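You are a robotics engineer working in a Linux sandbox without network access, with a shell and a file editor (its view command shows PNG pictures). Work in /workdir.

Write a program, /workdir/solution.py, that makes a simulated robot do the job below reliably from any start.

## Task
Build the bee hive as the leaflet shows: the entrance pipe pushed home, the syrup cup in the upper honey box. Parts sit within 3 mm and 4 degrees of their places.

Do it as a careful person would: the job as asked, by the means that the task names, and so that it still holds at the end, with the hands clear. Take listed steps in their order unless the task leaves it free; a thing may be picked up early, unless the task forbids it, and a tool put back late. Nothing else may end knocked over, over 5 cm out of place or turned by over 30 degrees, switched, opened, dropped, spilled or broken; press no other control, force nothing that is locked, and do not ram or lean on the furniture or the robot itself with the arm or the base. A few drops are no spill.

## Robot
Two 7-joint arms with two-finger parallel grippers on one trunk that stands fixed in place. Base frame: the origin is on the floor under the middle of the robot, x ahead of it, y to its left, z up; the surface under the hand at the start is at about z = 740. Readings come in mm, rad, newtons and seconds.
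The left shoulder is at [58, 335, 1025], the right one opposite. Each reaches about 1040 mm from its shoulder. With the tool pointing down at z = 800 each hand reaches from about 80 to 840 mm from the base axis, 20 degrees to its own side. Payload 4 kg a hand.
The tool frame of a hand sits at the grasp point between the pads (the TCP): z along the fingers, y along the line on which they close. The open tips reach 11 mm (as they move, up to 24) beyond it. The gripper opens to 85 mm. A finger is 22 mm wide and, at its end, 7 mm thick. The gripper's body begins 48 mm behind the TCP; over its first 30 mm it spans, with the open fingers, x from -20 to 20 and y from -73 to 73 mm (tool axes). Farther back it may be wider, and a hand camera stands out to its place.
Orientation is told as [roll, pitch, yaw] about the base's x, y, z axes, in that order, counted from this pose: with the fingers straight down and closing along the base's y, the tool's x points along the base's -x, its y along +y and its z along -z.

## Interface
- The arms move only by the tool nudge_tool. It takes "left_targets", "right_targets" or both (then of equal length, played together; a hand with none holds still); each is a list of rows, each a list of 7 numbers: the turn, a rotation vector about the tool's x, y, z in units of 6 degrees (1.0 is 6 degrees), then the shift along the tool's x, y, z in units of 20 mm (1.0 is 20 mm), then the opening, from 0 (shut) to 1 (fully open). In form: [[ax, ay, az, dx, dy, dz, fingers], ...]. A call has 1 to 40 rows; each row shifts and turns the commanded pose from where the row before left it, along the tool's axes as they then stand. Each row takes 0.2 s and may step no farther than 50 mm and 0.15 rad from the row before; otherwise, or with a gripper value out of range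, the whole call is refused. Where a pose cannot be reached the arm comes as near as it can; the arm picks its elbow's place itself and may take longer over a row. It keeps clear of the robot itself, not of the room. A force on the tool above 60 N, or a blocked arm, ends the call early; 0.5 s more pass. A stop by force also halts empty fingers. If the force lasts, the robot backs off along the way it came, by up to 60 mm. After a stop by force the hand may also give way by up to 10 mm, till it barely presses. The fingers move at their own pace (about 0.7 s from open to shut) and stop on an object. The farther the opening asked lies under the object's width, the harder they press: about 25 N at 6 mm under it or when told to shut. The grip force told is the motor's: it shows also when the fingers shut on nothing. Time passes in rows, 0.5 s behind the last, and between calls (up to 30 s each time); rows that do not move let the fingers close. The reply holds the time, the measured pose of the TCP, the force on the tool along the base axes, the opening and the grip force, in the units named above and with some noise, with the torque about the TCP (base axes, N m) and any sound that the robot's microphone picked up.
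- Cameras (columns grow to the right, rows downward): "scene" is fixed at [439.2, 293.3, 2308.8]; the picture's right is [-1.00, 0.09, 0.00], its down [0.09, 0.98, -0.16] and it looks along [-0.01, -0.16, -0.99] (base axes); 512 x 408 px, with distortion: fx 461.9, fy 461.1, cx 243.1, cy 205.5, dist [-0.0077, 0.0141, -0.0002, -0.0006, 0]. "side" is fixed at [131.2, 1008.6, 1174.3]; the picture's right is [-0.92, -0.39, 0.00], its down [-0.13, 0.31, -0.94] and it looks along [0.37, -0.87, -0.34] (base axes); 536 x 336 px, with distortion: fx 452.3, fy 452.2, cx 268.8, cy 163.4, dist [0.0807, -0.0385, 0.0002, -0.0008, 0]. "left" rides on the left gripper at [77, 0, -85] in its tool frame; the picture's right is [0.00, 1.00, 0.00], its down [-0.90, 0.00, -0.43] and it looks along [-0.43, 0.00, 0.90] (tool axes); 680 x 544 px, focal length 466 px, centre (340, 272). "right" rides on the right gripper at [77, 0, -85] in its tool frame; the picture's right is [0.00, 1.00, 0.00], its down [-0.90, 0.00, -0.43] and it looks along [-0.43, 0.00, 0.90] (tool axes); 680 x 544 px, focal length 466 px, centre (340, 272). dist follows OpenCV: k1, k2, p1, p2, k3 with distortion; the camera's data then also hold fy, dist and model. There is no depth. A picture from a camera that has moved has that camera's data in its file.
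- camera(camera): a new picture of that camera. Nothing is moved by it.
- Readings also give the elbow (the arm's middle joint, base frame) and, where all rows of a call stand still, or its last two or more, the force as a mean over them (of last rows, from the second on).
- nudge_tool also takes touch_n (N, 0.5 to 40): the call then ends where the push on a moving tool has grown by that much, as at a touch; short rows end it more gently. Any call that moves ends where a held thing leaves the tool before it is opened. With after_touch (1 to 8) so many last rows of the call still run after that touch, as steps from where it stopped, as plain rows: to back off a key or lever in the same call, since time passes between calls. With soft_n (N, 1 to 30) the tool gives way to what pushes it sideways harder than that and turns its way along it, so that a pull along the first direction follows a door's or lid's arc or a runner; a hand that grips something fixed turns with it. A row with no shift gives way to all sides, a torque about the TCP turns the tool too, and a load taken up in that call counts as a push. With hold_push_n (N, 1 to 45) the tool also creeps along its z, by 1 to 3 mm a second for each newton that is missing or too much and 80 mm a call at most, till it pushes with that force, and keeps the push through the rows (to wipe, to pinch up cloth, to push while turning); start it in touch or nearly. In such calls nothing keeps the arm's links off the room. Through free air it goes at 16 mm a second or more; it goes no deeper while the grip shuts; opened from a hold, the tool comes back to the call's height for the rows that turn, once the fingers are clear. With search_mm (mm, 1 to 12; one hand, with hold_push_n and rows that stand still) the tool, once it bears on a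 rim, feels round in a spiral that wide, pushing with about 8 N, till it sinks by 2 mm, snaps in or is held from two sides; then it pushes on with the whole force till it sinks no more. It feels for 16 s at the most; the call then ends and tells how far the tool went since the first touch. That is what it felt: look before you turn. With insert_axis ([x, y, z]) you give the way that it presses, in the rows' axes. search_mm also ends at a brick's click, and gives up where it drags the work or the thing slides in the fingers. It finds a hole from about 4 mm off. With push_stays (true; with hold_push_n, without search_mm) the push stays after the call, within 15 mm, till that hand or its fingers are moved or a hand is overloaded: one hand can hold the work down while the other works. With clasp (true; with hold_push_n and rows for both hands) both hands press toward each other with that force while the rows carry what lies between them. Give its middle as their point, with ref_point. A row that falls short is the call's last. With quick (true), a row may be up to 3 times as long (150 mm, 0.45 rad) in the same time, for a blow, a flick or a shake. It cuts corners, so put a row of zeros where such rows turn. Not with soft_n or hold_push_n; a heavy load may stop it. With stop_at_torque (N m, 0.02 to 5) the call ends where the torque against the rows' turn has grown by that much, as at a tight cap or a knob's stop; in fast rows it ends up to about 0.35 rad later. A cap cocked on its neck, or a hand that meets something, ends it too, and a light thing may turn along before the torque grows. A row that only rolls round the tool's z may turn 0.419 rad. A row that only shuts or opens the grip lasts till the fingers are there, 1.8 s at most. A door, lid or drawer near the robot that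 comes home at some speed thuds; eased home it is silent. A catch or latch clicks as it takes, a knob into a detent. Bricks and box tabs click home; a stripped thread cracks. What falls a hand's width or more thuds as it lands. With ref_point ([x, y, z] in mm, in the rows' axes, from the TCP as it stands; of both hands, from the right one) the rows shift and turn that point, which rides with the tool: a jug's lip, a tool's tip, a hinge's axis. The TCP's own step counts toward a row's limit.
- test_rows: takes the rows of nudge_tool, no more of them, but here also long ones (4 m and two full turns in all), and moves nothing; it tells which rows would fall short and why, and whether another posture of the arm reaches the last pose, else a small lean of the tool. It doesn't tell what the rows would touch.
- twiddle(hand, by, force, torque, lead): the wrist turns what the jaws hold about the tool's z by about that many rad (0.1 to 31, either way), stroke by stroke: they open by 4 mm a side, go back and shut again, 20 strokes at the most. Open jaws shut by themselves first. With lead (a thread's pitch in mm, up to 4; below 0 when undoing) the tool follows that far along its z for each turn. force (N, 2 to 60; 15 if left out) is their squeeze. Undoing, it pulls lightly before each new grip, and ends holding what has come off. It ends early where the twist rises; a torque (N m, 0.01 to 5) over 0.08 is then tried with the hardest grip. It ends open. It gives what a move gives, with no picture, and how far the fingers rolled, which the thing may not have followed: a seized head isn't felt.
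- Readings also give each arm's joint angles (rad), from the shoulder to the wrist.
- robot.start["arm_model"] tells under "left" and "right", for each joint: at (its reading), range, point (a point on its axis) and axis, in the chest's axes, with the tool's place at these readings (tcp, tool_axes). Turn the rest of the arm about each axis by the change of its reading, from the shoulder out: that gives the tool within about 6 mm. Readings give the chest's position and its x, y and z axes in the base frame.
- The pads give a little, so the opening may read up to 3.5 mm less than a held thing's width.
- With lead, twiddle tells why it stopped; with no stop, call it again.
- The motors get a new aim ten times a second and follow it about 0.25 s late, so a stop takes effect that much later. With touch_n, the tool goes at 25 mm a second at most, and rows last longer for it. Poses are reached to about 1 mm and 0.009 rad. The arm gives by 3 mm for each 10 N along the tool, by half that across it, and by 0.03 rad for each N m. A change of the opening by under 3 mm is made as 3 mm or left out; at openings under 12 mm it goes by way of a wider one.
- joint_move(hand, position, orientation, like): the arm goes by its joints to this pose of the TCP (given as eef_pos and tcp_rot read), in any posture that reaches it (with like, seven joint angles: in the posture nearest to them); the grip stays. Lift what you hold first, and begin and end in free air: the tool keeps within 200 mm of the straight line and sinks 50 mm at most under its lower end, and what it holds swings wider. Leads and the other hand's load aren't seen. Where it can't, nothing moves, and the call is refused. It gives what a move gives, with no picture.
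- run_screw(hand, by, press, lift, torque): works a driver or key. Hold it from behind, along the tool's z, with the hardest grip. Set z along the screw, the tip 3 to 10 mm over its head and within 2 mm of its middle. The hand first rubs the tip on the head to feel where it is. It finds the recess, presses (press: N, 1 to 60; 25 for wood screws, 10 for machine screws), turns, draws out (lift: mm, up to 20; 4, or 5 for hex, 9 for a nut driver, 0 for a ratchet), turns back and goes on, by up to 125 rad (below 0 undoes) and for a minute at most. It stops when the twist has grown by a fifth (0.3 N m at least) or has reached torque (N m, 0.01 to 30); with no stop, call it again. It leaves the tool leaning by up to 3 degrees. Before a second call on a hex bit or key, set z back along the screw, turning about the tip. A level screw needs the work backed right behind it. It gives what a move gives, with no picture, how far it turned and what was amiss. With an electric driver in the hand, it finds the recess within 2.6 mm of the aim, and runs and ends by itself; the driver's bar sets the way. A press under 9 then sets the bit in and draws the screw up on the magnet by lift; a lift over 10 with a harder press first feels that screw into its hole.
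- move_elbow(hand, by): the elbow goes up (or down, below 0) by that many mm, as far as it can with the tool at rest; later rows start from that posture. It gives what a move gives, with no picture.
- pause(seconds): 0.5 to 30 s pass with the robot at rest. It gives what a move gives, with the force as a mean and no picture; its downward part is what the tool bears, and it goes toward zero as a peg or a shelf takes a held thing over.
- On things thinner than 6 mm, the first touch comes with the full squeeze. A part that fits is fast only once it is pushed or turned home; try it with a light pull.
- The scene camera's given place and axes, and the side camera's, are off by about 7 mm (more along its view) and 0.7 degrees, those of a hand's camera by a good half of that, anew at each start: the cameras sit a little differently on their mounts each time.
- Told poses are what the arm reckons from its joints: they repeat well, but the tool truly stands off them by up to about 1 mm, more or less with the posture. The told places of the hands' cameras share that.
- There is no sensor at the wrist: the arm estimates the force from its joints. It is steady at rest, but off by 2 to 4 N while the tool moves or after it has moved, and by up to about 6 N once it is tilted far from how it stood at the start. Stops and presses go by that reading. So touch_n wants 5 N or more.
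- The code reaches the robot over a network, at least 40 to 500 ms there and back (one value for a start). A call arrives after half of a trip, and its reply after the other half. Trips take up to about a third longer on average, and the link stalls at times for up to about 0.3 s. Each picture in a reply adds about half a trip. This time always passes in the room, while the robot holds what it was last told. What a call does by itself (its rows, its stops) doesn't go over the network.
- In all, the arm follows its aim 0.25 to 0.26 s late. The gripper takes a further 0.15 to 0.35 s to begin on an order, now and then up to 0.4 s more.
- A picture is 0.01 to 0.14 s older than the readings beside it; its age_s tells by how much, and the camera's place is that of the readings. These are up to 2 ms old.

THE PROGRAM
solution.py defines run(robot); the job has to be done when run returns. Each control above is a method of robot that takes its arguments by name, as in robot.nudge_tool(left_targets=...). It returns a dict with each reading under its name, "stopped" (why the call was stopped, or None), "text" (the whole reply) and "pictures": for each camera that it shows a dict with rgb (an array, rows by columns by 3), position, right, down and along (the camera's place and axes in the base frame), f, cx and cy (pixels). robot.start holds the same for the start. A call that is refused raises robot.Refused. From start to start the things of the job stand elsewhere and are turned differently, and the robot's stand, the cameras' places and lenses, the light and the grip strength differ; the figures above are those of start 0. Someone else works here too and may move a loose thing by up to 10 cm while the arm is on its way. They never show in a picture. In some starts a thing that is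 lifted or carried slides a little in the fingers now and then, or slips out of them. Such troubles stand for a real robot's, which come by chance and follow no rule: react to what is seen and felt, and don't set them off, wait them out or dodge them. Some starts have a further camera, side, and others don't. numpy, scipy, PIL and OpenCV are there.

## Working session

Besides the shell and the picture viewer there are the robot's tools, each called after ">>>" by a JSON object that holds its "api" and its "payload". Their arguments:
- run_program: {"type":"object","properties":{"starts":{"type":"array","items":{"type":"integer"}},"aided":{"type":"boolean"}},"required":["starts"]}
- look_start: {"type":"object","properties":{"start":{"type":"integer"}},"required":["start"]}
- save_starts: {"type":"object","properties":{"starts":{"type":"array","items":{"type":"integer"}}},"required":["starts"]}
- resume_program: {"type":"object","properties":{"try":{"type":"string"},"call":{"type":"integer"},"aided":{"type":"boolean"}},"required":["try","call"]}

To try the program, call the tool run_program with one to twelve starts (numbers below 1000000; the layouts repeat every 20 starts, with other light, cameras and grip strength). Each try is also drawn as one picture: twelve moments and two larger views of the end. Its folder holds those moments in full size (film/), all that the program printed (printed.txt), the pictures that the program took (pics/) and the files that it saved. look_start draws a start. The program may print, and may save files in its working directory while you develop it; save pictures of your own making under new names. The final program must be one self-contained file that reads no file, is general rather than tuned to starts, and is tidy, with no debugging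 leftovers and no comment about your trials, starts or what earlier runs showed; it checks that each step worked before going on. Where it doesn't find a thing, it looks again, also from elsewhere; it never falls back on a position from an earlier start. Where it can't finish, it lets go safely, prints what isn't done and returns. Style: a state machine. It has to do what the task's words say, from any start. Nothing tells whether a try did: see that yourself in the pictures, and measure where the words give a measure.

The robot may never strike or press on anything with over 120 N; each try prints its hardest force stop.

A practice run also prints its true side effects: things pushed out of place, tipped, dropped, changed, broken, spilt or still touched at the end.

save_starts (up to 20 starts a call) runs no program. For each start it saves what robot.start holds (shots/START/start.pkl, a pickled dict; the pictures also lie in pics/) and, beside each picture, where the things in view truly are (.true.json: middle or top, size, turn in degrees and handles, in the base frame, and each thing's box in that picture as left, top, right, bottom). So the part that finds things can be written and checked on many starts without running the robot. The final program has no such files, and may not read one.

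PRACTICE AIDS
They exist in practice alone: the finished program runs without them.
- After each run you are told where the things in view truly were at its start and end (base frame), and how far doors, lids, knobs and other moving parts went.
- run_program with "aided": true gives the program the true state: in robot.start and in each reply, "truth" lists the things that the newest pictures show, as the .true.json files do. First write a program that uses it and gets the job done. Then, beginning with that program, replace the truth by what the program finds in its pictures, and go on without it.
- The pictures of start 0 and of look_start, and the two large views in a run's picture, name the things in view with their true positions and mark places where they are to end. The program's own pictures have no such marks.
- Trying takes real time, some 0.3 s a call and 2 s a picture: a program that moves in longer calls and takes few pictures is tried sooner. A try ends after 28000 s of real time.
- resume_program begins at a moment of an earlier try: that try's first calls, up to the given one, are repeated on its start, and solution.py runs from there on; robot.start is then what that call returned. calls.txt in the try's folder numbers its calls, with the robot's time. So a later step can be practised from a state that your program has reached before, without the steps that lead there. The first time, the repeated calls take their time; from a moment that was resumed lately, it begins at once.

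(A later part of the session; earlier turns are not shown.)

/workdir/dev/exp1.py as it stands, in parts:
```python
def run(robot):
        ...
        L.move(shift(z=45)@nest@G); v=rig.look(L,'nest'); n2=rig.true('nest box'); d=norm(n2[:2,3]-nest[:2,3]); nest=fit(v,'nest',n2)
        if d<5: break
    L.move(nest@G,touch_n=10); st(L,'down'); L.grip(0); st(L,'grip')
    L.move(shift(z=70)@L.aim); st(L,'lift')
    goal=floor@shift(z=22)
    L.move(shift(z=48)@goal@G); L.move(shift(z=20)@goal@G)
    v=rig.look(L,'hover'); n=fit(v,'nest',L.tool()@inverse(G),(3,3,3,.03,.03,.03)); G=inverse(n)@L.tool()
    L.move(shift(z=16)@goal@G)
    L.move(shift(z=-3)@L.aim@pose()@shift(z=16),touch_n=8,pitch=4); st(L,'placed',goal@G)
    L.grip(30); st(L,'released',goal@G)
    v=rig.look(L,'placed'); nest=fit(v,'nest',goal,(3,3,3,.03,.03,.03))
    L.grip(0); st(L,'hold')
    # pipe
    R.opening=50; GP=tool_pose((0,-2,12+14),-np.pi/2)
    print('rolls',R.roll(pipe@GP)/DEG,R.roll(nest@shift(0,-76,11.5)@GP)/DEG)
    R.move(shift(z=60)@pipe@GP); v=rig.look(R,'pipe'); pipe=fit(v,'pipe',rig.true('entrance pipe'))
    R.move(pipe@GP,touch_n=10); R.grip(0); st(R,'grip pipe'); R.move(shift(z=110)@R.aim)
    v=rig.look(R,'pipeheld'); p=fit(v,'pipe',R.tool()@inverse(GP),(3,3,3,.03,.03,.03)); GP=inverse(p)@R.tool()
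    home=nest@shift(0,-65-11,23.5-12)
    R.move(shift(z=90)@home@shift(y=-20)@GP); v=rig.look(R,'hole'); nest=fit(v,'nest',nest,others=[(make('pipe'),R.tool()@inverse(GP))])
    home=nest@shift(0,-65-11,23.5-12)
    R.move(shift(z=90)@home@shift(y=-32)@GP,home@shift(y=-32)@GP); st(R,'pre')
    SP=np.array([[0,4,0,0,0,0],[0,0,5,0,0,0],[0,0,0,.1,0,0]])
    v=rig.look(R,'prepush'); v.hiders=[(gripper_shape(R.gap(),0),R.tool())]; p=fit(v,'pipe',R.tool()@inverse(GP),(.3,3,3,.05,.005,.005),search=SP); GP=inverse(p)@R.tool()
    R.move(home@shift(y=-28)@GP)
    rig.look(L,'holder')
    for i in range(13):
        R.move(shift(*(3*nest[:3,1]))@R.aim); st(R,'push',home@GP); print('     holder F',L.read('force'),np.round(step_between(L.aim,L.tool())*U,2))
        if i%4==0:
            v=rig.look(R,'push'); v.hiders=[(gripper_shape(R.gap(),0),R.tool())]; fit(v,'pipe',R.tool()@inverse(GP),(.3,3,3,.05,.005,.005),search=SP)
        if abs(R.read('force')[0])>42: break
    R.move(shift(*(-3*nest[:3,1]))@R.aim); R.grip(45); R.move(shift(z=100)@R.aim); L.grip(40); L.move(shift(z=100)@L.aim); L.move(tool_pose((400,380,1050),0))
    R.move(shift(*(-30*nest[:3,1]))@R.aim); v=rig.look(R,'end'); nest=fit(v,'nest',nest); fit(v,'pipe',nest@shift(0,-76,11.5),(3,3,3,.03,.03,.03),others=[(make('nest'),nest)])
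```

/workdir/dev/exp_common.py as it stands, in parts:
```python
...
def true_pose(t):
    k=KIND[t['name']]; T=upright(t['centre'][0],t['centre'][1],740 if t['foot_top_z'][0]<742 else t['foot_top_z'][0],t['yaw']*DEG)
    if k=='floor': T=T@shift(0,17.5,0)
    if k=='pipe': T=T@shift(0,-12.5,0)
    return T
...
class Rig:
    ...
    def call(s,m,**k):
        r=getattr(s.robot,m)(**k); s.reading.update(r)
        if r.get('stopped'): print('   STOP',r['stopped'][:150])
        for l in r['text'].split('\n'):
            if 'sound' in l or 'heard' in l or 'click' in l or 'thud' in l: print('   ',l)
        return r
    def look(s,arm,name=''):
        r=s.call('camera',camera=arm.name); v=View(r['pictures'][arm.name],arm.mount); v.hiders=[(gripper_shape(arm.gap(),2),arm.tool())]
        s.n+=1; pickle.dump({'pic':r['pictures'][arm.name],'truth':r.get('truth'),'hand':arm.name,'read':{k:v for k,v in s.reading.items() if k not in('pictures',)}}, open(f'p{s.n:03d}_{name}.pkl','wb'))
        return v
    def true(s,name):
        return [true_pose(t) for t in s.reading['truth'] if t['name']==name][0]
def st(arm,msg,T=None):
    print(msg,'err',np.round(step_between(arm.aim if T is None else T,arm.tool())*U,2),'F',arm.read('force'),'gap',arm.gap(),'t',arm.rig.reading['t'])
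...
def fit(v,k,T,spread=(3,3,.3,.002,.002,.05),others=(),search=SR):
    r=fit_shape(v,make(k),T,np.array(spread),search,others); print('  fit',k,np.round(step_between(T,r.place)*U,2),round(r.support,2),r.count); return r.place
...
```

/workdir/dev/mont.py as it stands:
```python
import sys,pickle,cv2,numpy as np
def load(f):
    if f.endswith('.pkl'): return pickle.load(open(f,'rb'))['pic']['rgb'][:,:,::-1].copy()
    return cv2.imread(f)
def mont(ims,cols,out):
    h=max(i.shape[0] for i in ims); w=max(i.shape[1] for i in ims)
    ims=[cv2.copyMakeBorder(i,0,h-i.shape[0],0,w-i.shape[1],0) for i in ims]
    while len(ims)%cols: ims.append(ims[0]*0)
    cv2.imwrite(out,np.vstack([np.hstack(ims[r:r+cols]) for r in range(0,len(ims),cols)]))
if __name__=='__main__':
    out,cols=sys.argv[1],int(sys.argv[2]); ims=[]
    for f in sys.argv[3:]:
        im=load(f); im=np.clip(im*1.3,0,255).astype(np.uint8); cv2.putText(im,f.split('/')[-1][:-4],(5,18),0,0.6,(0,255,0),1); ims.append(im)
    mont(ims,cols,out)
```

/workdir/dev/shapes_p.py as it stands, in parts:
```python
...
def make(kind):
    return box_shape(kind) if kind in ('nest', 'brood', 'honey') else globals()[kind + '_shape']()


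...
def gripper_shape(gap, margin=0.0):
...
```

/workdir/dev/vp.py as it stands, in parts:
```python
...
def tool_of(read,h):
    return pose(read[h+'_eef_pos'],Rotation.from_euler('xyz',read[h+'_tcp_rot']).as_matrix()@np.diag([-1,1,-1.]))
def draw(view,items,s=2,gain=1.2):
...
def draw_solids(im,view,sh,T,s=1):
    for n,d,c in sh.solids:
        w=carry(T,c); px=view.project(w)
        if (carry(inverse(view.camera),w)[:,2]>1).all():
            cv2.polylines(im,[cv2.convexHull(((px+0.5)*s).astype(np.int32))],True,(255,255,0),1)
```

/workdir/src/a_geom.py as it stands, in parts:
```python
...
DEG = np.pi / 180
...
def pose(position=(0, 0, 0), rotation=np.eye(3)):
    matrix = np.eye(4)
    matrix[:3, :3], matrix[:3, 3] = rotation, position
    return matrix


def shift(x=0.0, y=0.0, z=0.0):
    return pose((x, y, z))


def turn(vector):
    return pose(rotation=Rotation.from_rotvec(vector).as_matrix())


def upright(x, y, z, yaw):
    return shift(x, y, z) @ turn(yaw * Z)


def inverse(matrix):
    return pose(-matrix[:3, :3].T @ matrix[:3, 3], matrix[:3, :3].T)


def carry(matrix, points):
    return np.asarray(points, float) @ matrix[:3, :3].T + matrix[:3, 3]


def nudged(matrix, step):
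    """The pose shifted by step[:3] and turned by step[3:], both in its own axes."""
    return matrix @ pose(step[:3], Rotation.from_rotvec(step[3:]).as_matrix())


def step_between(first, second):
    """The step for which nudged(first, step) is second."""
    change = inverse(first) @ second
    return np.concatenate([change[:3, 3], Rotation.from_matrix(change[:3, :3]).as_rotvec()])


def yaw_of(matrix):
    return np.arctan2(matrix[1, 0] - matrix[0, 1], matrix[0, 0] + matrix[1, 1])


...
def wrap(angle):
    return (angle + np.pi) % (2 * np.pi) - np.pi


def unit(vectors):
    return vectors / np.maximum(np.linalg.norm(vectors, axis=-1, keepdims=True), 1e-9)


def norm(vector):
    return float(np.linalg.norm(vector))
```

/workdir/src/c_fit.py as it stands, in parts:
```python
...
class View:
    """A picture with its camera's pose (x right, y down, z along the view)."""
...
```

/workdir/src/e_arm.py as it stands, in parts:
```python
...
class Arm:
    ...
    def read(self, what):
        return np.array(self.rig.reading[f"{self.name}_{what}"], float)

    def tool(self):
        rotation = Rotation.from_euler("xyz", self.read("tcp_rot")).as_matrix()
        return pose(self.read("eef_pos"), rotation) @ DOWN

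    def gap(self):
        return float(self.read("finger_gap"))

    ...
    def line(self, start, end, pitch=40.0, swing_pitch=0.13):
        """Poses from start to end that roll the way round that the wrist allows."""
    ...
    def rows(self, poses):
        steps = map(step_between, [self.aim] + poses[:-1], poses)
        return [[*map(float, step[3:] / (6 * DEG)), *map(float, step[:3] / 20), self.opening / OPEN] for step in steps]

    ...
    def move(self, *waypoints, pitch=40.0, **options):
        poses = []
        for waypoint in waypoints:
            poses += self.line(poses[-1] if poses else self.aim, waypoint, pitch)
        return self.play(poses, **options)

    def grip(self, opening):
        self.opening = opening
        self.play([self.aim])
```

>>> {"api": "run_program", "payload": {"starts": [2], "aided": true}}

```text
start 2: the program ran to its end; ended at 81 s after 56 calls; force stops 0; side effects: none; picture: runs/007_start2/film.png
truly, at the start (base frame, mm): hive floor middle [431.0, -11.0, 757.0], turned -81.0 degrees; nest box middle [401.0, 165.0, 771.0], turned -173.0 degrees; brood box middle [556.0, -206.0, 766.0], turned -14.0 degrees; honey box middle [389.0, -228.0, 762.0], turned -84.0 degrees; honey box middle [579.0, 221.0, 762.0], turned -170.0 degrees; syrup cup middle [283.0, 194.0, 752.0], turned 29.0 degrees; inner cover middle [539.0, 396.0, 750.0], turned -153.0 degrees; hive roof middle [547.0, -446.0, 772.0], turned 90.0 degrees; entrance pipe middle [373.0, -372.0, 752.0], turned 72.0 degrees; hive leaflet middle [804.0, 7.0, 873.0], turned -92.0 degrees
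truly, at the end (base frame, mm): hive floor middle [435.0, -9.0, 757.0], turned -83.0 degrees; nest box middle [453.0, -7.0, 793.0], turned -83.0 degrees; brood box middle [556.0, -206.0, 766.0], turned -14.0 degrees; honey box middle [389.0, -228.0, 762.0], turned -84.0 degrees; honey box middle [579.0, 221.0, 762.0], turned -170.0 degrees; syrup cup middle [283.0, 194.0, 752.0], turned 29.0 degrees; inner cover middle [539.0, 396.0, 750.0], turned -153.0 degrees; hive roof middle [547.0, -446.0, 772.0], turned 90.0 degrees; entrance pipe middle [336.0, -14.0, 752.0], turned 84.0 degrees; hive leaflet middle [804.0, 7.0, 873.0], turned -92.0 degrees
87
pre err [ 1.76  0.18  0.26 -0.    0.01 -0.45] F [-0.1  0.4  1. ] gap 24.1 t 54.9
  fit pipe [-0.05  1.98 -0.84  1.68 -0.01 -0.02] 0.72 88
push err [26.81  0.06  1.65 -0.15  0.06 -0.45] F [-0.2 -0.8  0.3] gap 24.1 t 56.9
     holder F [ 1.  -0.5  1. ] [ 0.14 -0.28 -0.3  -0.17 -0.    0.  ]
  fit pipe [-0.3   0.18 -0.18  0.21 -0.11 -0.01] 0.71 88
push err [25.07 -0.36  1.1  -0.15  0.28 -0.45] F [-3.6 -0.5  1.1] gap 24.1 t 58.1
     holder F [ 3.1 -0.9  0.9] [ 0.2   0.64 -0.5  -0.4   0.   -0.17]
push err [23.95 -0.35  1.17 -0.09  0.34 -0.56] F [-6.  -1.7  1.6] gap 24.1 t 58.9
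     holder F [ 4.3 -0.2  0.7] [ 0.38  1.38 -1.2  -0.57  0.   -0.23]
push err [21.92  0.21  1.01 -0.09  0.57 -0.62] F [-9.3 -1.4  0.6] gap 24.1 t 59.7
     holder F [ 4.9 -0.4  2.1] [ 0.56  3.43 -2.3  -0.97  0.06 -0.17]
push err [ 2.075e+01 -1.000e-01  1.480e+00  2.000e-02  7.400e-01 -3.400e-01] F [-11.5  -1.3   1.2] gap 24.1 t 60.6
     holder F [ 5.9 -0.1  1.3] [ 0.61  4.35 -2.7  -1.32  0.06 -0.23]
  fit pipe [ 0.02  0.04 -0.33 -0.03 -0.05 -0.02] 0.71 88
push err [17.56  0.66  1.59 -0.04  0.74 -0.34] F [-10.6  -1.7   0.8] gap 24.1 t 61.7
     holder F [9.  0.6 0.7] [ 1.19  7.08 -3.01 -1.61  0.   -0.17]
push err [15.84  0.57  2.05 -0.09  0.92 -0.34] F [-12.9  -1.8   2.2] gap 24.1 t 62.5
     holder F [11.1  0.5  0.7] [ 1.33  8.72 -3.21 -1.89 -0.11 -0.17]
push err [13.92  0.53  1.8  -0.09  1.03 -0.45] F [-14.2  -1.7   0.3] gap 24.1 t 63.3
     holder F [14.1  0.7  0.3] [ 1.78 10.31 -3.61 -2.01 -0.22 -0.29]
push err [12.25  0.75  2.25  0.03  1.26 -0.57] F [-16.1  -1.9   0.8] gap 24.1 t 64.2
     holder F [16.1  1.6 -0.8] [ 2.06 11.77 -3.51 -2.41 -0.22 -0.35]
  fit pipe [ 0.09  0.27 -0.63  0.51 -0.02 -0.01] 0.72 88
push err [10.73  0.69  2.41  0.03  1.32 -0.51] F [-18.2  -2.4   0.6] gap 24.1 t 65.2
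     holder F [17.6  2.1 -0.9] [ 2.47 12.95 -4.21 -2.58 -0.22 -0.46]
push err [ 8.69  1.25  3.05  0.03  1.43 -0.51] F [-19.6  -3.3   0.7] gap 24.1 t 66.0
     holder F [20.4  3.  -1.6] [ 3.   14.76 -4.22 -2.87 -0.22 -0.46]
push err [ 6.9   1.03  2.91  0.03  1.66 -0.51] F [-22.4  -3.2   1.7] gap 24.1 t 66.9
     holder F [22.   3.4 -1.5] [ 3.18 16.1  -5.02 -3.21 -0.27 -0.58]
push err [ 4.97  1.    3.05  0.15  1.71 -0.63] F [-23.5  -3.2   1.3] gap 24.1 t 67.7
     holder F [24.5  4.2 -0.8] [ 3.33 17.75 -5.52 -3.39 -0.27 -0.64]
  fit pipe [-0.19  0.2  -0.47  0.23 -0.06  0.03] 0.71 88
  fit nest [-0.62  0.65  0.13 -0.06  0.02 -3.32] 0.78 87
  fit pipe [-4.22 -1.94 -0.6   0.17 -0.49 -0.06] 0.13 76
```

```bash
cd /workdir; R=runs/007_start2; python3 - <<'EOF'
import sys; sys.path.insert(0,'dev')
from mont import *
import glob
R='runs/007_start2/'
fs=glob.glob(R+'*prepush*')+sorted(glob.glob(R+'*_push*'))
ims=[cv2.resize(np.clip(load(f)[300:544,270:440]*1.8,0,255).astype(np.uint8),None,fx=2.3,fy=2.3,interpolation=cv2.INTER_CUBIC) for f in fs]
mont(ims,5,'/tmp/z.png')
EOF
```

```text
(no output)
```

View /tmp/z.png

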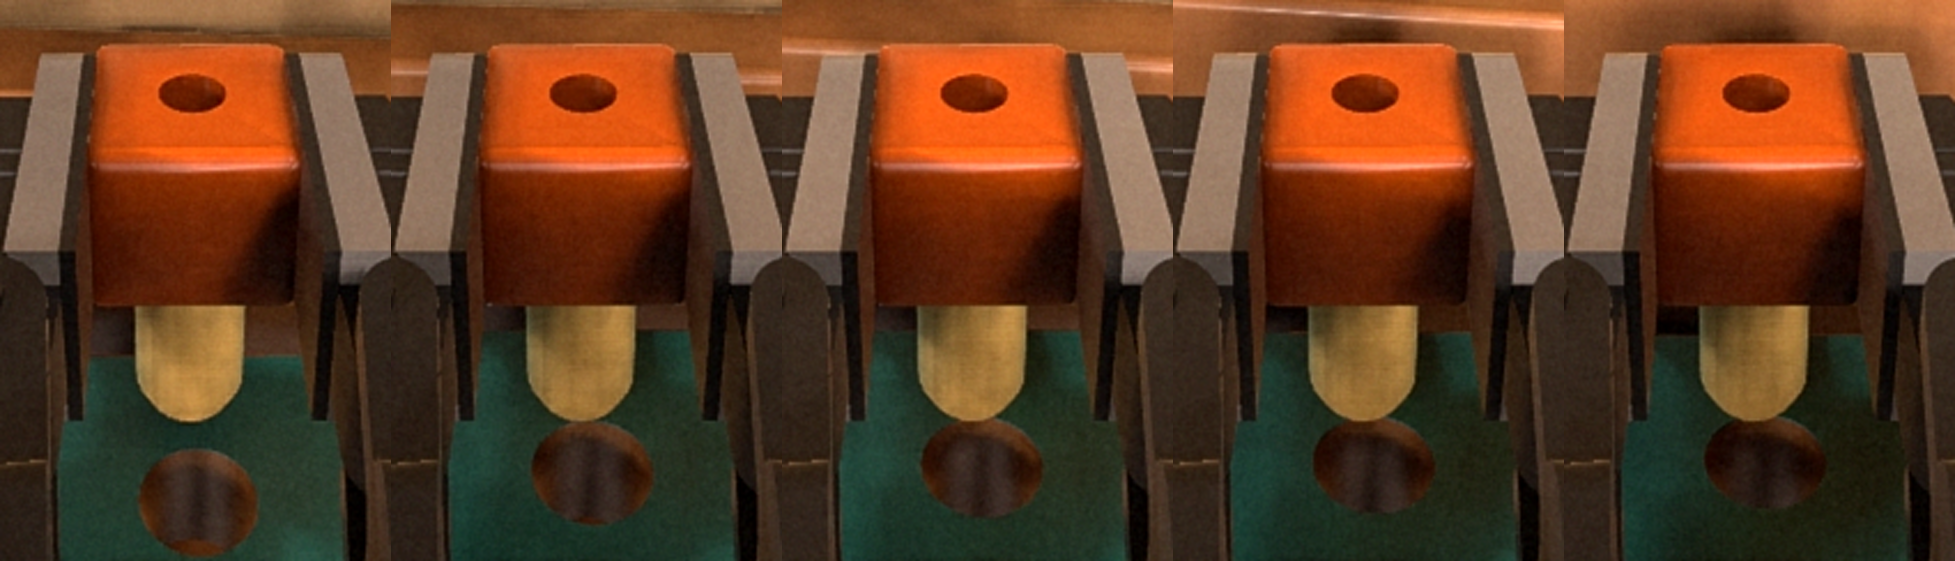

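```bash
cd /workdir; sed -n 1,32p runs/007_start2/printed.txt | cut -c1-150; cat > dev/t1.py <<'EOF'
from vp import *
from mont import mont
U=np.array([1,1,1,57.3,57.3,57.3]); m=np.array([-3.19,-0.26,-4.37,-0.14,-0.15,0.22])/U
nest=upright(448.4,-8.6,762,-81.2*DEG); ims=[]
for nm in ('*hole*','*prepush*'):
    d=pickle.load(open(glob.glob('runs/007_start2/'+nm)[0],'rb')); v=View(d['pic'],m); tool=tool_of(d['read'],'right'); print(tool[:3,3],[t for t in d['truth'] if 'pipe' in t['name']])
    G=upright(0,-2,26,np.pi/2)@turn(np.pi*Y)
    im=draw(v,[(make('nest'),nest,[]),(make('pipe'),tool@inverse(G),[])],3,1.6); draw_solids(im,v,gripper_shape(24),tool,3); ims.append(im[750:,600:1500])
mont(ims,2,'/tmp/z.png')
EOF
python3 dev/t1.py
```

```text
jm err [-0.5  -0.5   0.3  -0.11 -0.11 -0.09] F [ 0.6 -0.5  0.5] gap 85.1 t 7.9
[-0.271  0.101 -0.133  1.742  0.012  1.3    0.134]
jm err [ 0.2   0.   -0.3  -0.11 -0.11 -0.09] F [-0.4  0.   1.5] gap 85.1 t 15.5
[-0.309  0.105 -0.178  1.737  0.021  1.304  0.127]
view err [ 0.4  -1.1  -1.2  -0.11 -0.11 -0.03] F [-0.5 -0.3  1.7] gap 45.1 t 19.1
  fit floor [ 0.16  0.33 -0.05 -0.05  0.03 -0.16] 0.79 141
  fit nest [-0.18 -0.34  0.04 -0.01  0.03  0.45] 0.78 310
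  fit nest [-0.36 -0.16  0.13 -0.01  0.04  0.39] 0.8 233
down err [ 0.88 -0.54  0.13 -0.12  0.07  0.19] F [1.  0.  2.7] gap 45.1 t 25.7
grip err [ 0.79 -0.65 -0.07 -0.01  0.07  0.07] F [1.1 0.9 2.6] gap 18.1 t 27.1
lift err [ 0.28 -0.61 -0.47 -0.18  0.07  0.19] F [ 2.1  0.3 -1.5] gap 18.1 t 28.2
  fit nest [ 0.95 -0.42 -0.53 -0.27  0.14  0.1 ] 0.8 116
   STOP stopped in row 4 (left hand): the force on the tool changed by as much as was asked; the commanded pose now lies on the row's line, as far alo
placed err [  0.5    1.28 -11.9    0.22  -0.18  -0.3 ] F [-0.3 -0.2  1.9] gap 18.1 t 34.9
released err [  0.38   1.36 -11.9    0.22  -0.18  -0.3 ] F [ 0.4 -1.1  0.6] gap 30.3 t 36.4
  fit nest [ 2.23 -1.03  1.37  1.28 -0.67  1.67] 0.45 158
hold err [ 0.13 -0.18 -0.6  -0.17  0.   -0.06] F [ 0.1 -1.2  0. ] gap 18.1 t 38.6
rolls -10.75175906227002 144.91652505819613
  fit pipe [-0.33 -0.37 -0.05  0.01  0.   -0.23] 0.87 96
grip pipe err [-0.61 -0.13 -0.75  0.   -0.16 -0.15] F [-0.3 -0.7  1.1] gap 24.1 t 45.3
  fit pipe [ 0.24 -0.97 -1.25  1.09 -0.36 -0.25] 0.87 48
  fit nest [-1.24  4.71  0.01 -0.02 -0.01 -0.78] 0.45 87
pre err [ 1.76  0.18  0.26 -0.    0.01 -0.45] F [-0.1  0.4  1. ] gap 24.1 t 54.9
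  fit pipe [-0.05  1.98 -0.84  1.68 -0.01 -0.02] 0.72 88
push err [26.81  0.06  1.65 -0.15  0.06 -0.45] F [-0.2 -0.8  0.3] gap 24.1 t 56.9
     holder F [ 1.  -0.5  1. ] [ 0.14 -0.28 -0.3  -0.17 -0.    0.  ]
  fit pipe [-0.3   0.18 -0.18  0.21 -0.11 -0.01] 0.71 88
push err [25.07 -0.36  1.1  -0.15  0.28 -0.45] F [-3.6 -0.5  1.1] gap 24.1 t 58.1
     holder F [ 3.1 -0.9  0.9] [ 0.2   0.64 -0.5  -0.4   0.   -0.17]
push err [23.95 -0.35  1.17 -0.09  0.34 -0.56] F [-6.  -1.7  1.6] gap 24.1 t 58.9
     holder F [ 4.3 -0.2  0.7] [ 0.38  1.38 -1.2  -0.57  0.   -0.23]
push err [21.92  0.21  1.01 -0.09  0.57 -0.62] F [-9.3 -1.4  0.6] gap 24.1 t 59.7
[350.7 -28.5 890.5] [{'name': 'entrance pipe', 'centre': [365.0, -26.0, 876.0], 'size': [24.0, 47.0, 24.0], 'yaw': -79.0, 'tilt': 0, 'foot_top_z': [864.0, 888.0]}]
[342.8 -26.8 799.6] [{'name': 'entrance pipe', 'centre': [357.0, -24.0, 785.0], 'size': [24.0, 47.0, 24.0], 'yaw': -80.0, 'tilt': 0, 'foot_top_z': [773.0, 797.0]}]
```

View /tmp/z.png

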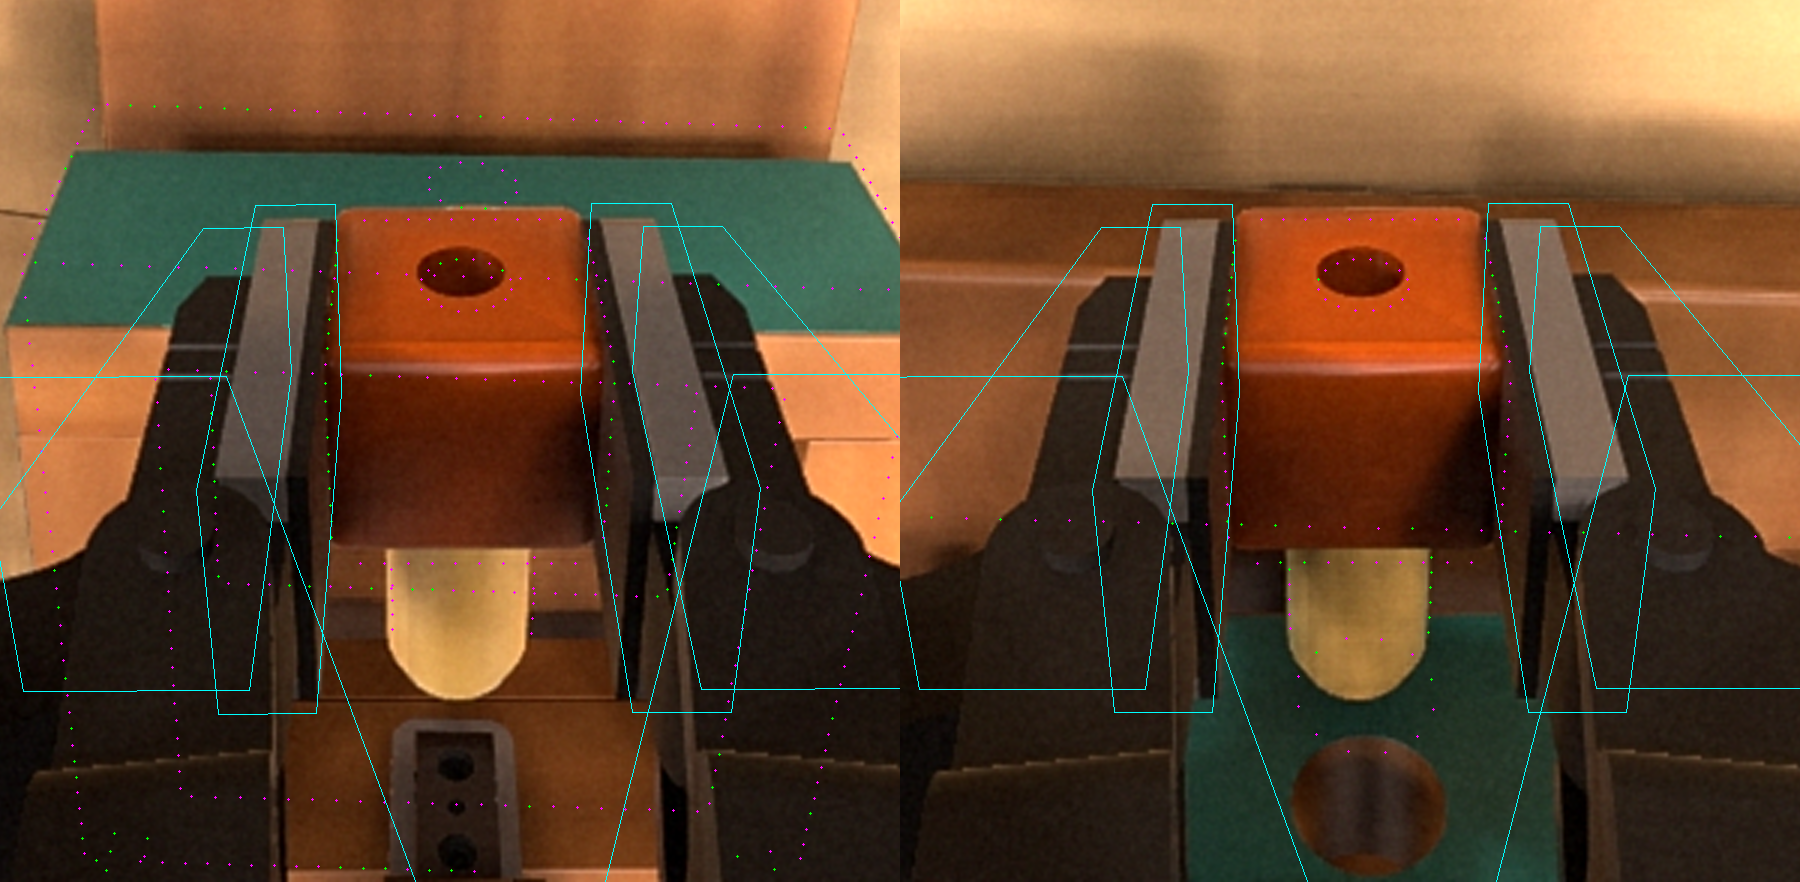

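```bash
cd /workdir; python3 - <<'EOF'
s=open('dev/exp1.py').read()
s=s.replace("L.move(shift(z=-3)@L.aim@pose()@shift(z=16),touch_n=8,pitch=4)","L.move(shift(z=-4)@goal@G,touch_n=22,pitch=4)")
s=s.replace("L.grip(0); st(L,'hold')","H=nest@G; L.move(H); L.grip(0); st(L,'hold'); L.move(shift(z=-3)@H); st(L,'press',H)")
s=s.replace("    rig.look(L,'holder')\n","")
a=s.index("    for i in range(13):"); b=s.index("    R.move(shift(*(-3*nest")
s=s[:a]+'''    H=L.tool(); inward=nest[:3,1]
    for i in range(22):
        eL=step_between(L.tool(),H); eL[2]=0
        depth=(inverse(home)@R.tool()@inverse(GP))[1,3]
        eR=step_between(R.tool(),home@shift(y=depth)@GP)
        aL=nudged(L.aim,0.8*eL); aR=shift(*(2.5*inward))@nudged(R.aim,0.7*eR)
        rig.call('nudge_tool',left_targets=L.rows([aL]),right_targets=R.rows([aR])); L.aim,R.aim=aL,aR
        F=R.read('force')@inward
        print(i,'R',np.round(step_between(home@GP,R.tool())*U,1),np.round(R.read('force')@nest[:3,:3],1),'L',np.round(step_between(H,L.tool())*U,1),np.round(L.read('force')@nest[:3,:3],1))
        if i%5==4:
            v=rig.look(R,'push'); v.hiders=[(gripper_shape(R.gap(),0),R.tool())]; fit(v,'pipe',R.tool()@inverse(GP),(.3,3,3,.05,.005,.005),search=SP)
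        if abs(F)>42: break
    aL,aR=L.tool(),R.tool()
    rig.call('nudge_tool',left_targets=L.rows(L.line(L.aim,aL,pitch=1e3,swing_pitch=1)),right_targets=R.rows(R.line(R.aim,aR,pitch=1e3,swing_pitch=1))); L.aim,R.aim=aL,aR; st(L,'relax'); st(R,'relax')
'''+s[b:].replace("R.move(shift(*(-3*nest[:3,1]))@R.aim); ","")
open('dev/exp1.py','w').write(s)
EOF
cat src/a_geom.py dev/shapes_p.py src/c_fit.py src/e_arm.py dev/exp_common.py dev/exp1.py > solution.py
```

```text
(no output)
```

>>> {"api": "run_program", "payload": {"starts": [2], "aided": true}}

```text
start 2: the program ran to its end; ended at 88 s after 66 calls; force stops 0; side effects: none; picture: runs/008_start2/film.png
truly, at the start (base frame, mm): hive floor middle [431.0, -11.0, 757.0], turned -81.0 degrees; nest box middle [401.0, 165.0, 771.0], turned -173.0 degrees; brood box middle [556.0, -206.0, 766.0], turned -14.0 degrees; honey box middle [389.0, -228.0, 762.0], turned -84.0 degrees; honey box middle [579.0, 221.0, 762.0], turned -170.0 degrees; syrup cup middle [283.0, 194.0, 752.0], turned 29.0 degrees; inner cover middle [539.0, 396.0, 750.0], turned -153.0 degrees; hive roof middle [547.0, -446.0, 772.0], turned 90.0 degrees; entrance pipe middle [373.0, -372.0, 752.0], turned 72.0 degrees; hive leaflet middle [804.0, 7.0, 873.0], turned -92.0 degrees
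truly, at the end (base frame, mm): hive floor middle [437.0, -10.0, 757.0], turned -81.0 degrees; nest box middle [454.0, -8.0, 793.0], turned -81.0 degrees; brood box middle [556.0, -206.0, 766.0], turned -14.0 degrees; honey box middle [389.0, -228.0, 762.0], turned -84.0 degrees; honey box middle [579.0, 221.0, 762.0], turned -170.0 degrees; syrup cup middle [283.0, 194.0, 752.0], turned 29.0 degrees; inner cover middle [539.0, 396.0, 750.0], turned -153.0 degrees; hive roof middle [547.0, -446.0, 772.0], turned 90.0 degrees; entrance pipe middle [390.0, -18.0, 785.0], turned -81.0 degrees
.8  5.7]
3 R [20.3 -0.  -0.7  0.2 -0.  -0.3] [ 0.2 -3.8 -1.2] L [0.2 0.9 0.2 0.3 0.  0. ] [ 0.3 -0.3  6.5]
4 R [16.8 -0.2 -0.6 -0.3  0.5  0.3] [-0.4 -2.  -4.3] L [ 0.   1.1  0.2  0.1  0.1 -0.2] [1.7 1.5 5.2]
  fit pipe [ 0.04  0.46 -0.69 -0.54 -0.01  0.07] 0.71 86
5 R [14.3 -0.1 -1.2  0.1 -0.3  0.2] [-0.5 -2.9 -5.5] L [-0.2  0.8  0.1  0.3  0.   0.1] [1.6 3.2 5.9]
6 R [11.6  0.3 -0.3  0.   0.2  0.2] [-0.5 -2.1 -4.6] L [ 0.4  0.2  0.1 -0.2  0.   0. ] [0.9 2.9 5.9]
7 R [ 9.  -0.6 -0.3 -0.1  0.1 -0.3] [ 0.4 -3.6 -4.6] L [ 0.   0.4  0.  -0.2  0.  -0.1] [1.  3.7 5.7]
8 R [ 7.  -0.6  0.1  0.   0.1 -0.3] [-0.7 -3.2 -5. ] L [ 0.  -0.1 -0.  -0.2  0.   0. ] [0.8 3.6 5.4]
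9 R [ 3.9  0.7  0.1 -0.1  0.   0.3] [ 0.2 -2.6 -5.2] L [ 0.2  0.3 -0.1  0.1 -0.   0.3] [-0.2  4.   5.1]
  fit pipe [ 0.11  0.14 -0.52 -0.53 -0.03 -0.  ] 0.66 86
10 R [ 1.4  0.2 -0.2 -0.1  0.   0.3] [ 0.2 -3.6 -5.4] L [-0.2  0.4 -0.2  0.2 -0.1  0.1] [0.3 3.4 6.1]
11 R [-1.1 -0.4  0.  -0.2  0.  -0.3] [ 0.2 -3.5 -6.1] L [ 0.2 -0.5 -0.7 -0.3  0.3  0. ] [0.7 4.7 5.4]
12 R [-2.2 -0.4  0.2 -0.1  0.1 -0.3] [ 0.8 -4.7 -6.1] L [ 0.1  0.7  0.  -0.   0.1 -0.1] [-0.3  5.1  5.6]
13 R [-2.5 -0.1  0.4  0.5  0.3 -0. ] [-0.1 -7.4 -4.7] L [-0.1  1.   0.  -0.2  0.1 -0.1] [-0.6  6.1  5.2]
14 R [-3.9  0.6  0.2  0.   0.1 -0.1] [-0.4 -9.5 -4.5] L [ 1.1  2.3 -0.8 -0.4 -0.2 -0. ] [ 0.8 10.2  5.2]
  fit pipe [-0.01 -0.   -0.84 -0.68 -0.   -0.03] 0.66 86
15 R [-4.8  0.2  0.3  0.   0.1 -0.1] [  1.5 -12.7  -3.4] L [ 0.3  3.1 -0.5 -0.4 -0.2 -0. ] [ 0.6 13.1  3.4]
16 R [-5.1  0.9  0.3  0.   0.1 -0.1] [ -0.8 -15.9  -3.2] L [ 1.2  3.6 -0.4 -0.4 -0.1 -0. ] [ 0.3 16.3  3.8]
17 R [-5.4  0.2  0.7 -0.   0.3 -0.4] [  0.9 -20.4  -2.1] L [ 1.   3.9 -0.2 -0.5 -0.1 -0.2] [-0.6 21.   2.2]
18 R [-5.5  0.2  0.6  0.  -0.  -0.2] [  0.3 -23.7  -2. ] L [ 0.9  3.9 -0.8 -0.7 -0.1 -0.2] [-0.1 25.   1.8]
19 R [-5.9  0.5  0.6  0.   0.6  0. ] [  0.5 -28.7  -1.1] L [ 0.4  3.6 -1.8 -0.7  0.1  0. ] [ 0.9 28.9  1.9]
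  fit pipe [-0.12 -0.15 -0.57  0.66 -0.05 -0.02] 0.71 86
20 R [-6.   0.6  0.8  0.1  0.6  0. ] [  0.3 -30.4  -2.1] L [ 0.6  3.5 -2.6 -0.8 -0.1 -0.1] [ 0.1 32.2  1.2]
21 R [-6.5  0.2  0.8 -0.1  0.5 -0.1] [  0.1 -33.8  -1.5] L [ 0.3  3.2 -3.7 -0.8 -0.   0. ] [ 0.2 35.1  1. ]
relax err [ 0.49  0.78 -0.09  0.11 -0.11 -0.12] F [ 1.  -0.8  1.3] gap 18.1 t 78.5
relax err [-0.34  0.25  0.12 -0.11 -0.4   0.11] F [-0.2  0.  -1.8] gap 24.1 t 78.5
  fit nest [-0.55  3.67 -0.43 -0.01 -0.01 -0.02] 0.78 180
  fit pipe [ 0.28 -0.96 -0.35  1.73  0.7  -0.08] 0.79 76
```

```bash
cd /workdir; sed -n 10,26p runs/008*/printed.txt | cut -c1-150
```

```text
grip err [ 1.02 -0.07 -0.65 -0.03 -0.08 -0.06] F [ 0.  -0.4  2.2] gap 18.1 t 27.1
lift err [ 0.79 -0.6  -0.65 -0.14 -0.08 -0.06] F [ 2.5  0.2 -2. ] gap 18.1 t 28.2
  fit nest [ 0.73 -0.3  -0.79 -0.24  0.17  0.06] 0.81 117
placed err [-0.48  0.34  0.18  0.18 -0.07  0.16] F [-1.  -0.3  5.6] gap 18.1 t 35.2
released err [-0.48  0.34  0.18  0.18 -0.13  0.16] F [ 0.1 -1.2  1.7] gap 30.3 t 37.3
  fit nest [ 0.57  0.45  0.18 -0.06  0.07 -0.2 ] 0.8 143
hold err [-0.42  0.23 -0.89  0.24 -0.2  -0.04] F [-1.8 -0.6  2.8] gap 18.1 t 39.8
press err [-0.45  0.43 -0.79  0.12 -0.2  -0.04] F [-2.   0.2  6.1] gap 18.1 t 40.6
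rolls -10.75175906227002 143.79297875518947
  fit pipe [-0.35 -0.15 -0.08  0.01  0.   -0.15] 0.86 96
grip pipe err [-0.36 -0.06  0.02 -0.11 -0.1   0.04] F [-0.3 -0.1  1.9] gap 24.1 t 47.8
  fit pipe [-0.03 -0.21 -2.93 -0.42  0.09  0.19] 0.9 47
  fit nest [ 0.12  0.87 -0.25 -0.   -0.01 -0.02] 0.72 106
pre err [ 0.97 -0.06  0.18  0.1   0.02  0.21] F [0.  0.  0.9] gap 24.1 t 57.4
  fit pipe [-0.05  0.57 -3.94 -3.08 -0.01  0.06] 0.71 86
0 R [26.3 -1.  -2.1 -0.4 -0.2 -0.1] [-1.  -0.3  0.7] L [ 0.  -0.   0.1  0.   0.   0. ] [ 0.4 -1.4  5.4]
1 R [23.2  0.6 -1.1  0.2  0.2  0.3] [-0.1 -0.7  1. ] L [ 0.  -0.   0.1  0.   0.   0. ] [ 0.7 -1.1  6.7]
```

```bash
cd /workdir; cat > src/e_arm.py <<'EOF'
# ---------------------------------------------------------------- arms

DOWN = turn(np.pi * Y)
OPEN = 85.0
UPPER_ARM, FOREARM, WRIST_TO_TCP = 420.8, 314.3, 309.5


def tool_pose(position, heading, lean=0.0):
    """A tool that points down with its camera toward heading, its wrist leaning away from the camera."""
    return upright(*position, heading + np.pi) @ turn(lean * Y) @ DOWN


def split(tool):
    """The tool's orientation as the camera's heading and a swing out of the vertical."""
    level = tool @ inverse(DOWN)
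    heading = yaw_of(level) + np.pi
    return heading, Rotation.from_matrix((turn((np.pi - heading) * Z) @ level)[:3, :3]).as_rotvec()


def between(start, end, long_way=False, pivot=(0, 0, 0), pitch=40.0):
    """Tool poses from start to end; the pivot, a point that rides with the tool, goes straight."""
    (heading, swing), (end_heading, end_swing) = split(start), split(end)
    roll = wrap(end_heading - heading)
    roll -= 2 * np.pi * np.sign(roll) * long_way
    first, last = carry(start, pivot), carry(end, pivot)
    turning = abs(roll) + norm(end_swing - swing)
    count = int(np.ceil(max((norm(last - first) + turning * norm(pivot)) / pitch, turning / 0.13, 1)))
    return [upright(*(first + k * (last - first)), heading + k * roll + np.pi) @ turn(swing + k * (end_swing - swing))
            @ DOWN @ shift(*-np.array(pivot)) for k in np.arange(1, count + 1) / count]


class Arm:
    """One arm with its gripper and hand camera."""

    def __init__(self, rig, name):
        self.rig, self.name, self.side = rig, name, 1 if name == "left" else -1
        chest = pose(rig.reading["chest position"], np.array(rig.reading["chest axes"]).T)
        self.shoulder = carry(chest, rig.reading["arm_model"][name]["point"][1])
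        self.aim, self.opening = self.tool(), OPEN
        self.mount = np.zeros(6)
        self.park_pose = tool_pose((330, self.side * 430, 1090), self.side * 20 * DEG)

    def read(self, what):
        return np.array(self.rig.reading[f"{self.name}_{what}"], float)

    def tool(self):
        rotation = Rotation.from_euler("xyz", self.read("tcp_rot")).as_matrix()
        return pose(self.read("eef_pos"), rotation) @ DOWN

    def gap(self):
        return float(self.read("finger_gap"))

    def posture(self, tool):
        """The elbow, the wrist, the wrist's bend and its roll with the elbow up and a little outward."""
        wrist = tool[:3, 3] - WRIST_TO_TCP * tool[:3, 2]
        span, along = norm(wrist - self.shoulder), unit(wrist - self.shoulder)
        up = unit(Z - along[2] * along)
        out = 0.96 * up + 0.28 * self.side * np.cross(up, along)
        ahead = min((UPPER_ARM ** 2 - FOREARM ** 2 + span ** 2) / (2 * span), UPPER_ARM)
        elbow = self.shoulder + ahead * along + np.sqrt(UPPER_ARM ** 2 - ahead ** 2) * out
        forearm = unit(wrist - elbow) @ tool[:3, :3]
        return elbow, wrist, np.arccos(forearm[2]), np.arctan2(forearm[1], forearm[0])

    def strain(self, tool):
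        """How near the pose brings the arm to its limits: 0 is easy, over 1 is out of reach."""
        _, wrist, bend, roll = self.posture(tool)
        span = norm(wrist - self.shoulder)
        return max(0, (span - 640) / 80, (360 - span) / 80, (bend - 1.7) / 0.25, (0.55 - bend) / 0.3,
                   (abs(roll) - 2.2) / 0.6)

    def way(self, start, end, **options):
        """Poses from start to end, rolling the way round that keeps the wrist off its stop."""
        poses = between(start, end, **options)
        rolls = [self.posture(tool)[3] for tool in [start] + poses]
        if len(poses) > 3 and np.abs(np.unwrap(rolls)).max() > np.pi:
            return between(start, end, long_way=True, **options)
        return poses

    def rows(self, poses):
        steps = map(step_between, [self.aim] + poses[:-1], poses)
        return [[*map(float, step[3:] / (6 * DEG)), *map(float, step[:3] / 20), self.opening / OPEN] for step in steps]

    def play(self, poses, **options):
        """Runs through the poses; returns why the arm stopped early, or None."""
        for first in range(0, len(poses), 40):
            batch = poses[first:first + 40]
            stopped = self.rig.call("nudge_tool", **{f"{self.name}_targets": self.rows(batch)}, **options)["stopped"]
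            self.aim = self.tool() if stopped or "hold_push_n" in options else batch[-1]
            if stopped:
                return stopped
        return None

    def move(self, *waypoints, pitch=40.0, **options):
        poses = []
        for waypoint in waypoints:
            poses += self.way(poses[-1] if poses else self.aim, waypoint, pitch=pitch)
        return self.play(poses, **options)

    def grip(self, opening):
        self.opening = opening
        self.play([self.aim])

    def unwind(self, tool):
        """Goes to the pose by the joints, into the posture with the elbow up."""
        _, wrist, bend, roll = self.posture(tool)
        bearing = np.arctan2(*(wrist - self.shoulder)[1::-1])
        self.rig.call("joint_move", hand=self.name, position=list(map(float, tool[:3, 3])),
                      orientation=list(map(float, Rotation.from_matrix((tool @ inverse(DOWN))[:3, :3]).as_euler("xyz"))),
                      like=list(map(float, [-self.side * bearing - 0.2, 0.3, -0.3, 1.6, 0.1, bend, self.side * roll])))
        self.aim = self.tool()


CAMERA_AT, SIGHT = np.array([77.0, 0, -85.0]), np.array([-np.sin(16 * DEG), 0, np.cos(16 * DEG)])


def viewing_pose(target, distance, heading, lean):
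    """A tool pose that has the target in the part of the picture that the fingers leave free."""
    return tool_pose(target, heading, lean) @ shift(*-(CAMERA_AT + distance * SIGHT))


EOF
cat > dev/exp2.py <<'EOF'
def run(robot):
    rig=Rig(robot); L,R=Arm(rig,'left'),Arm(rig,'right')
    truth=robot.start['truth']; pickle.dump(truth,open('truth0.pkl','wb'))
    for a in (L,R):
        a.move(shift(z=max(0,1090-a.aim[2,3]))@a.aim)
        a.unwind(a.park_pose); st(a,'park',a.park_pose); print(a.read('joint angles'),a.posture(a.tool())[2:])
    r=rig.call('camera',camera='scene'); pickle.dump({'pic':r['pictures']['scene'],'truth':r['truth'],'hand':None},open('p000_scene.pkl','wb'))
    for a in (L,R):
        s=a.side
        for x,y,h,l in ((560,520,90,10),(560,300,90,10),(560,80,90,10),(760,100,0,30),(760,440,0,30),(520,420,-90,0),(400,150,-30,10)):
            T=viewing_pose((x,s*y,760),430,s*h*DEG,l*DEG)
            a.play(a.way(a.aim,T)+[T]); st(a,'sv'); print('   ',round(a.strain(T),2),a.read('joint angles'),np.round(a.posture(T)[2:],2),np.round(a.posture(T)[0]-a.read('elbow')),round(T[2,3]))
            rig.look(a,'sv')
        c=rig.true('nest box' if s>0 else 'brood box') if any(t['name']==('nest box' if s>0 else 'brood box') for t in rig.reading['truth']) else [true_pose(t) for t in truth if t['name']==('nest box' if s>0 else 'brood box')][0]
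        for h,l in ((-100,0),(0,25),(100,10)):
            T=viewing_pose(c[:3,3]+[0,0,40],260,s*h*DEG,l*DEG)
            if a.strain(T)>1: print('skip',h,a.strain(T)); continue
            a.play(a.way(a.aim,T)+[T]); st(a,'cal'); print('   ',round(a.strain(T),2),a.read('joint angles'),np.round(a.posture(T)[2:],2),np.round(a.posture(T)[0]-a.read('elbow')),round(T[2,3]))
            rig.look(a,'cal')
        a.move(shift(z=1090-a.aim[2,3])@a.aim,a.park_pose)
EOF
cat src/a_geom.py dev/shapes_p.py src/c_fit.py src/e_arm.py dev/exp_common.py dev/exp2.py > solution.py
```

```text
(no output)
```

>>> {"api": "run_program", "payload": {"starts": [3], "aided": true}}

```text
start 3: the program ran to its end; ended at 92 s after 45 calls; force stops 0; side effects: none; picture: runs/009_start3/film.png
truly, at the start (base frame, mm): hive floor middle [467.0, 70.0, 757.0], turned 126.0 degrees; nest box middle [399.0, 275.0, 771.0], turned -168.0 degrees; brood box middle [616.0, -162.0, 766.0], turned -61.0 degrees; honey box middle [417.0, -165.0, 762.0], turned 35.0 degrees; honey box middle [579.0, 280.0, 762.0], turned 92.0 degrees; syrup cup middle [367.0, 466.0, 752.0], turned -90.0 degrees; inner cover middle [674.0, 484.0, 750.0], turned 3.0 degrees; hive roof middle [584.0, -378.0, 772.0], turned 165.0 degrees; entrance pipe middle [410.0, -297.0, 752.0], turned -126.0 degrees
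truly, at the end (base frame, mm): hive floor middle [467.0, 70.0, 757.0], turned 126.0 degrees; nest box middle [399.0, 275.0, 771.0], turned -168.0 degrees; brood box middle [616.0, -162.0, 766.0], turned -61.0 degrees; honey box middle [417.0, -165.0, 762.0], turned 35.0 degrees; honey box middle [579.0, 280.0, 762.0], turned 92.0 degrees; syrup cup middle [367.0, 466.0, 752.0], turned -90.0 degrees; inner cover middle [674.0, 484.0, 750.0], turned 3.0 degrees; hive roof middle [584.0, -378.0, 772.0], turned 165.0 degrees; entrance pipe middle [410.0, -297.0, 752.0], turned -126.0 degrees
1 -0.649  1.532  0.215  0.778  0.045] [ 0.77 -0.03] [-0. -3.  3.] 1065
sv err [-0.12  0.2   0.64 -0.29  0.29  0.1 ] F [-0.1 -0.7  1. ] gap 85.2 t 37.4
    0 [-0.672  0.534 -1.009  1.248  0.44   1.588  1.312] [ 1.52 -1.48] [-12. -59.  23.] 1088
sv err [-0.62 -0.07  0.36 -0.17 -0.15 -0.  ] F [-0.3  0.2 -0.3] gap 85.2 t 40.3
    0 [-0.471  0.061 -0.984  1.698  0.047  1.237  0.003] [1.26 0.22] [35. 48. -6.] 1091
cal err [-0.43  0.71  1.03 -0.17 -0.    0.3 ] F [ 1.6  0.6 -0.3] gap 85.2 t 43.4
    0 [-0.668  0.4   -1.068  1.955  0.41   1.028  1.164] [ 0.99 -1.27] [-12. -35.  12.] 945
skip 0 1.6094101813618025
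cal err [ 0.58 -0.36  1.01  0.17 -0.2  -0.01] F [1.7 1.1 1.1] gap 85.2 t 50.1
    0.51 [ 0.159  0.318 -0.274  1.878  0.255  1.073 -2.304] [1.13 2.51] [24. 44. -7.] 941
sv err [-1.04 -1.1   1.41 -0.2   0.08 -0.18] F [ 1.3 -0.5 -1.8] gap 85.2 t 57.3
    0 [-0.234  0.499  0.003  1.073  0.171  1.531 -1.335] [ 1.58 -1.51] [ -9. -49.  -4.] 1091
sv err [-0.98  0.4   1.11 -0.18  0.2  -0.29] F [-0.3  1.8 -2.3] gap 85.2 t 59.5
    0 [ 0.159  0.487 -0.072  1.093  0.206  1.604 -1.787] [ 1.65 -1.94] [ 12. -41.  -6.] 1091
sv err [-0.43  1.2   0.29 -0.2   0.08 -0.18] F [0.3 0.4 0.3] gap 85.2 t 61.8
    0.78 [ 0.55   0.747 -0.059  0.63   0.194  1.862 -2.117] [ 1.9  -2.21] [ 15. -17.  -6.] 1091
sv err [-1.38 -0.5   0.61  0.02 -0.09 -0.23] F [ 1.7  1.6 -0.7] gap 85.2 t 65.7
    0 [ 0.281  0.445 -0.347  1.388  0.525  0.934 -0.791] [ 0.99 -0.89] [ 13. -17.  -4.] 1065
sv err [-0.79 -0.2   1.18  0.16 -0.09 -0.08] F [ 1.3 -0.2  0.1] gap 85.2 t 68.4
    0 [-0.597  0.36  -0.473  1.538  0.091  0.768  0.147] [0.78 0.02] [ -3. -19.  -3.] 1065
sv err [-0.22  0.5   0.94 -0.    0.   -0.33] F [0.2 0.8 0.6] gap 85.2 t 72.7
    0 [-0.613  0.489 -0.869  1.253  0.367  1.559  1.377] [1.53 1.47] [-6. 38. 13.] 1088
sv err [-1.05 -0.23 -0.22  0.15 -0.2  -0.23] F [ 1.   1.1 -0.9] gap 85.2 t 75.6
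    0 [-0.344  0.049 -0.846  1.698  0.03   1.241  0.021] [ 1.26 -0.22] [ 37. -52.  -6.] 1091
cal err [ 1.06 -0.55  1.63  0.12  0.17 -0.42] F [ 0.6  0.9 -0.3] gap 85.2 t 78.7
    0 [-0.093  0.878 -0.88   1.108  0.639  1.417  1.073] [1.32 1.28] [-32.  62.  36.] 945
cal err [-0.74 -0.6  -0.21  0.54 -0.08 -0.29] F [ 1.6  1.5 -1.5] gap 85.2 t 83.0
    0 [ 0.25   0.387 -0.25   1.92   0.583  0.517 -0.922] [ 0.64 -1.18] [ 26. -41.  -9.] 927
cal err [-0.05  0.89  0.49 -0.08 -0.03 -0.21] F [ 0.2 -0.2 -1. ] gap 85.2 t 87.1
    0.31 [ 0.452  0.848  0.091  0.908  0.079  1.485 -2.143] [ 1.53 -2.32] [ 23. -45.  -8.] 941
```

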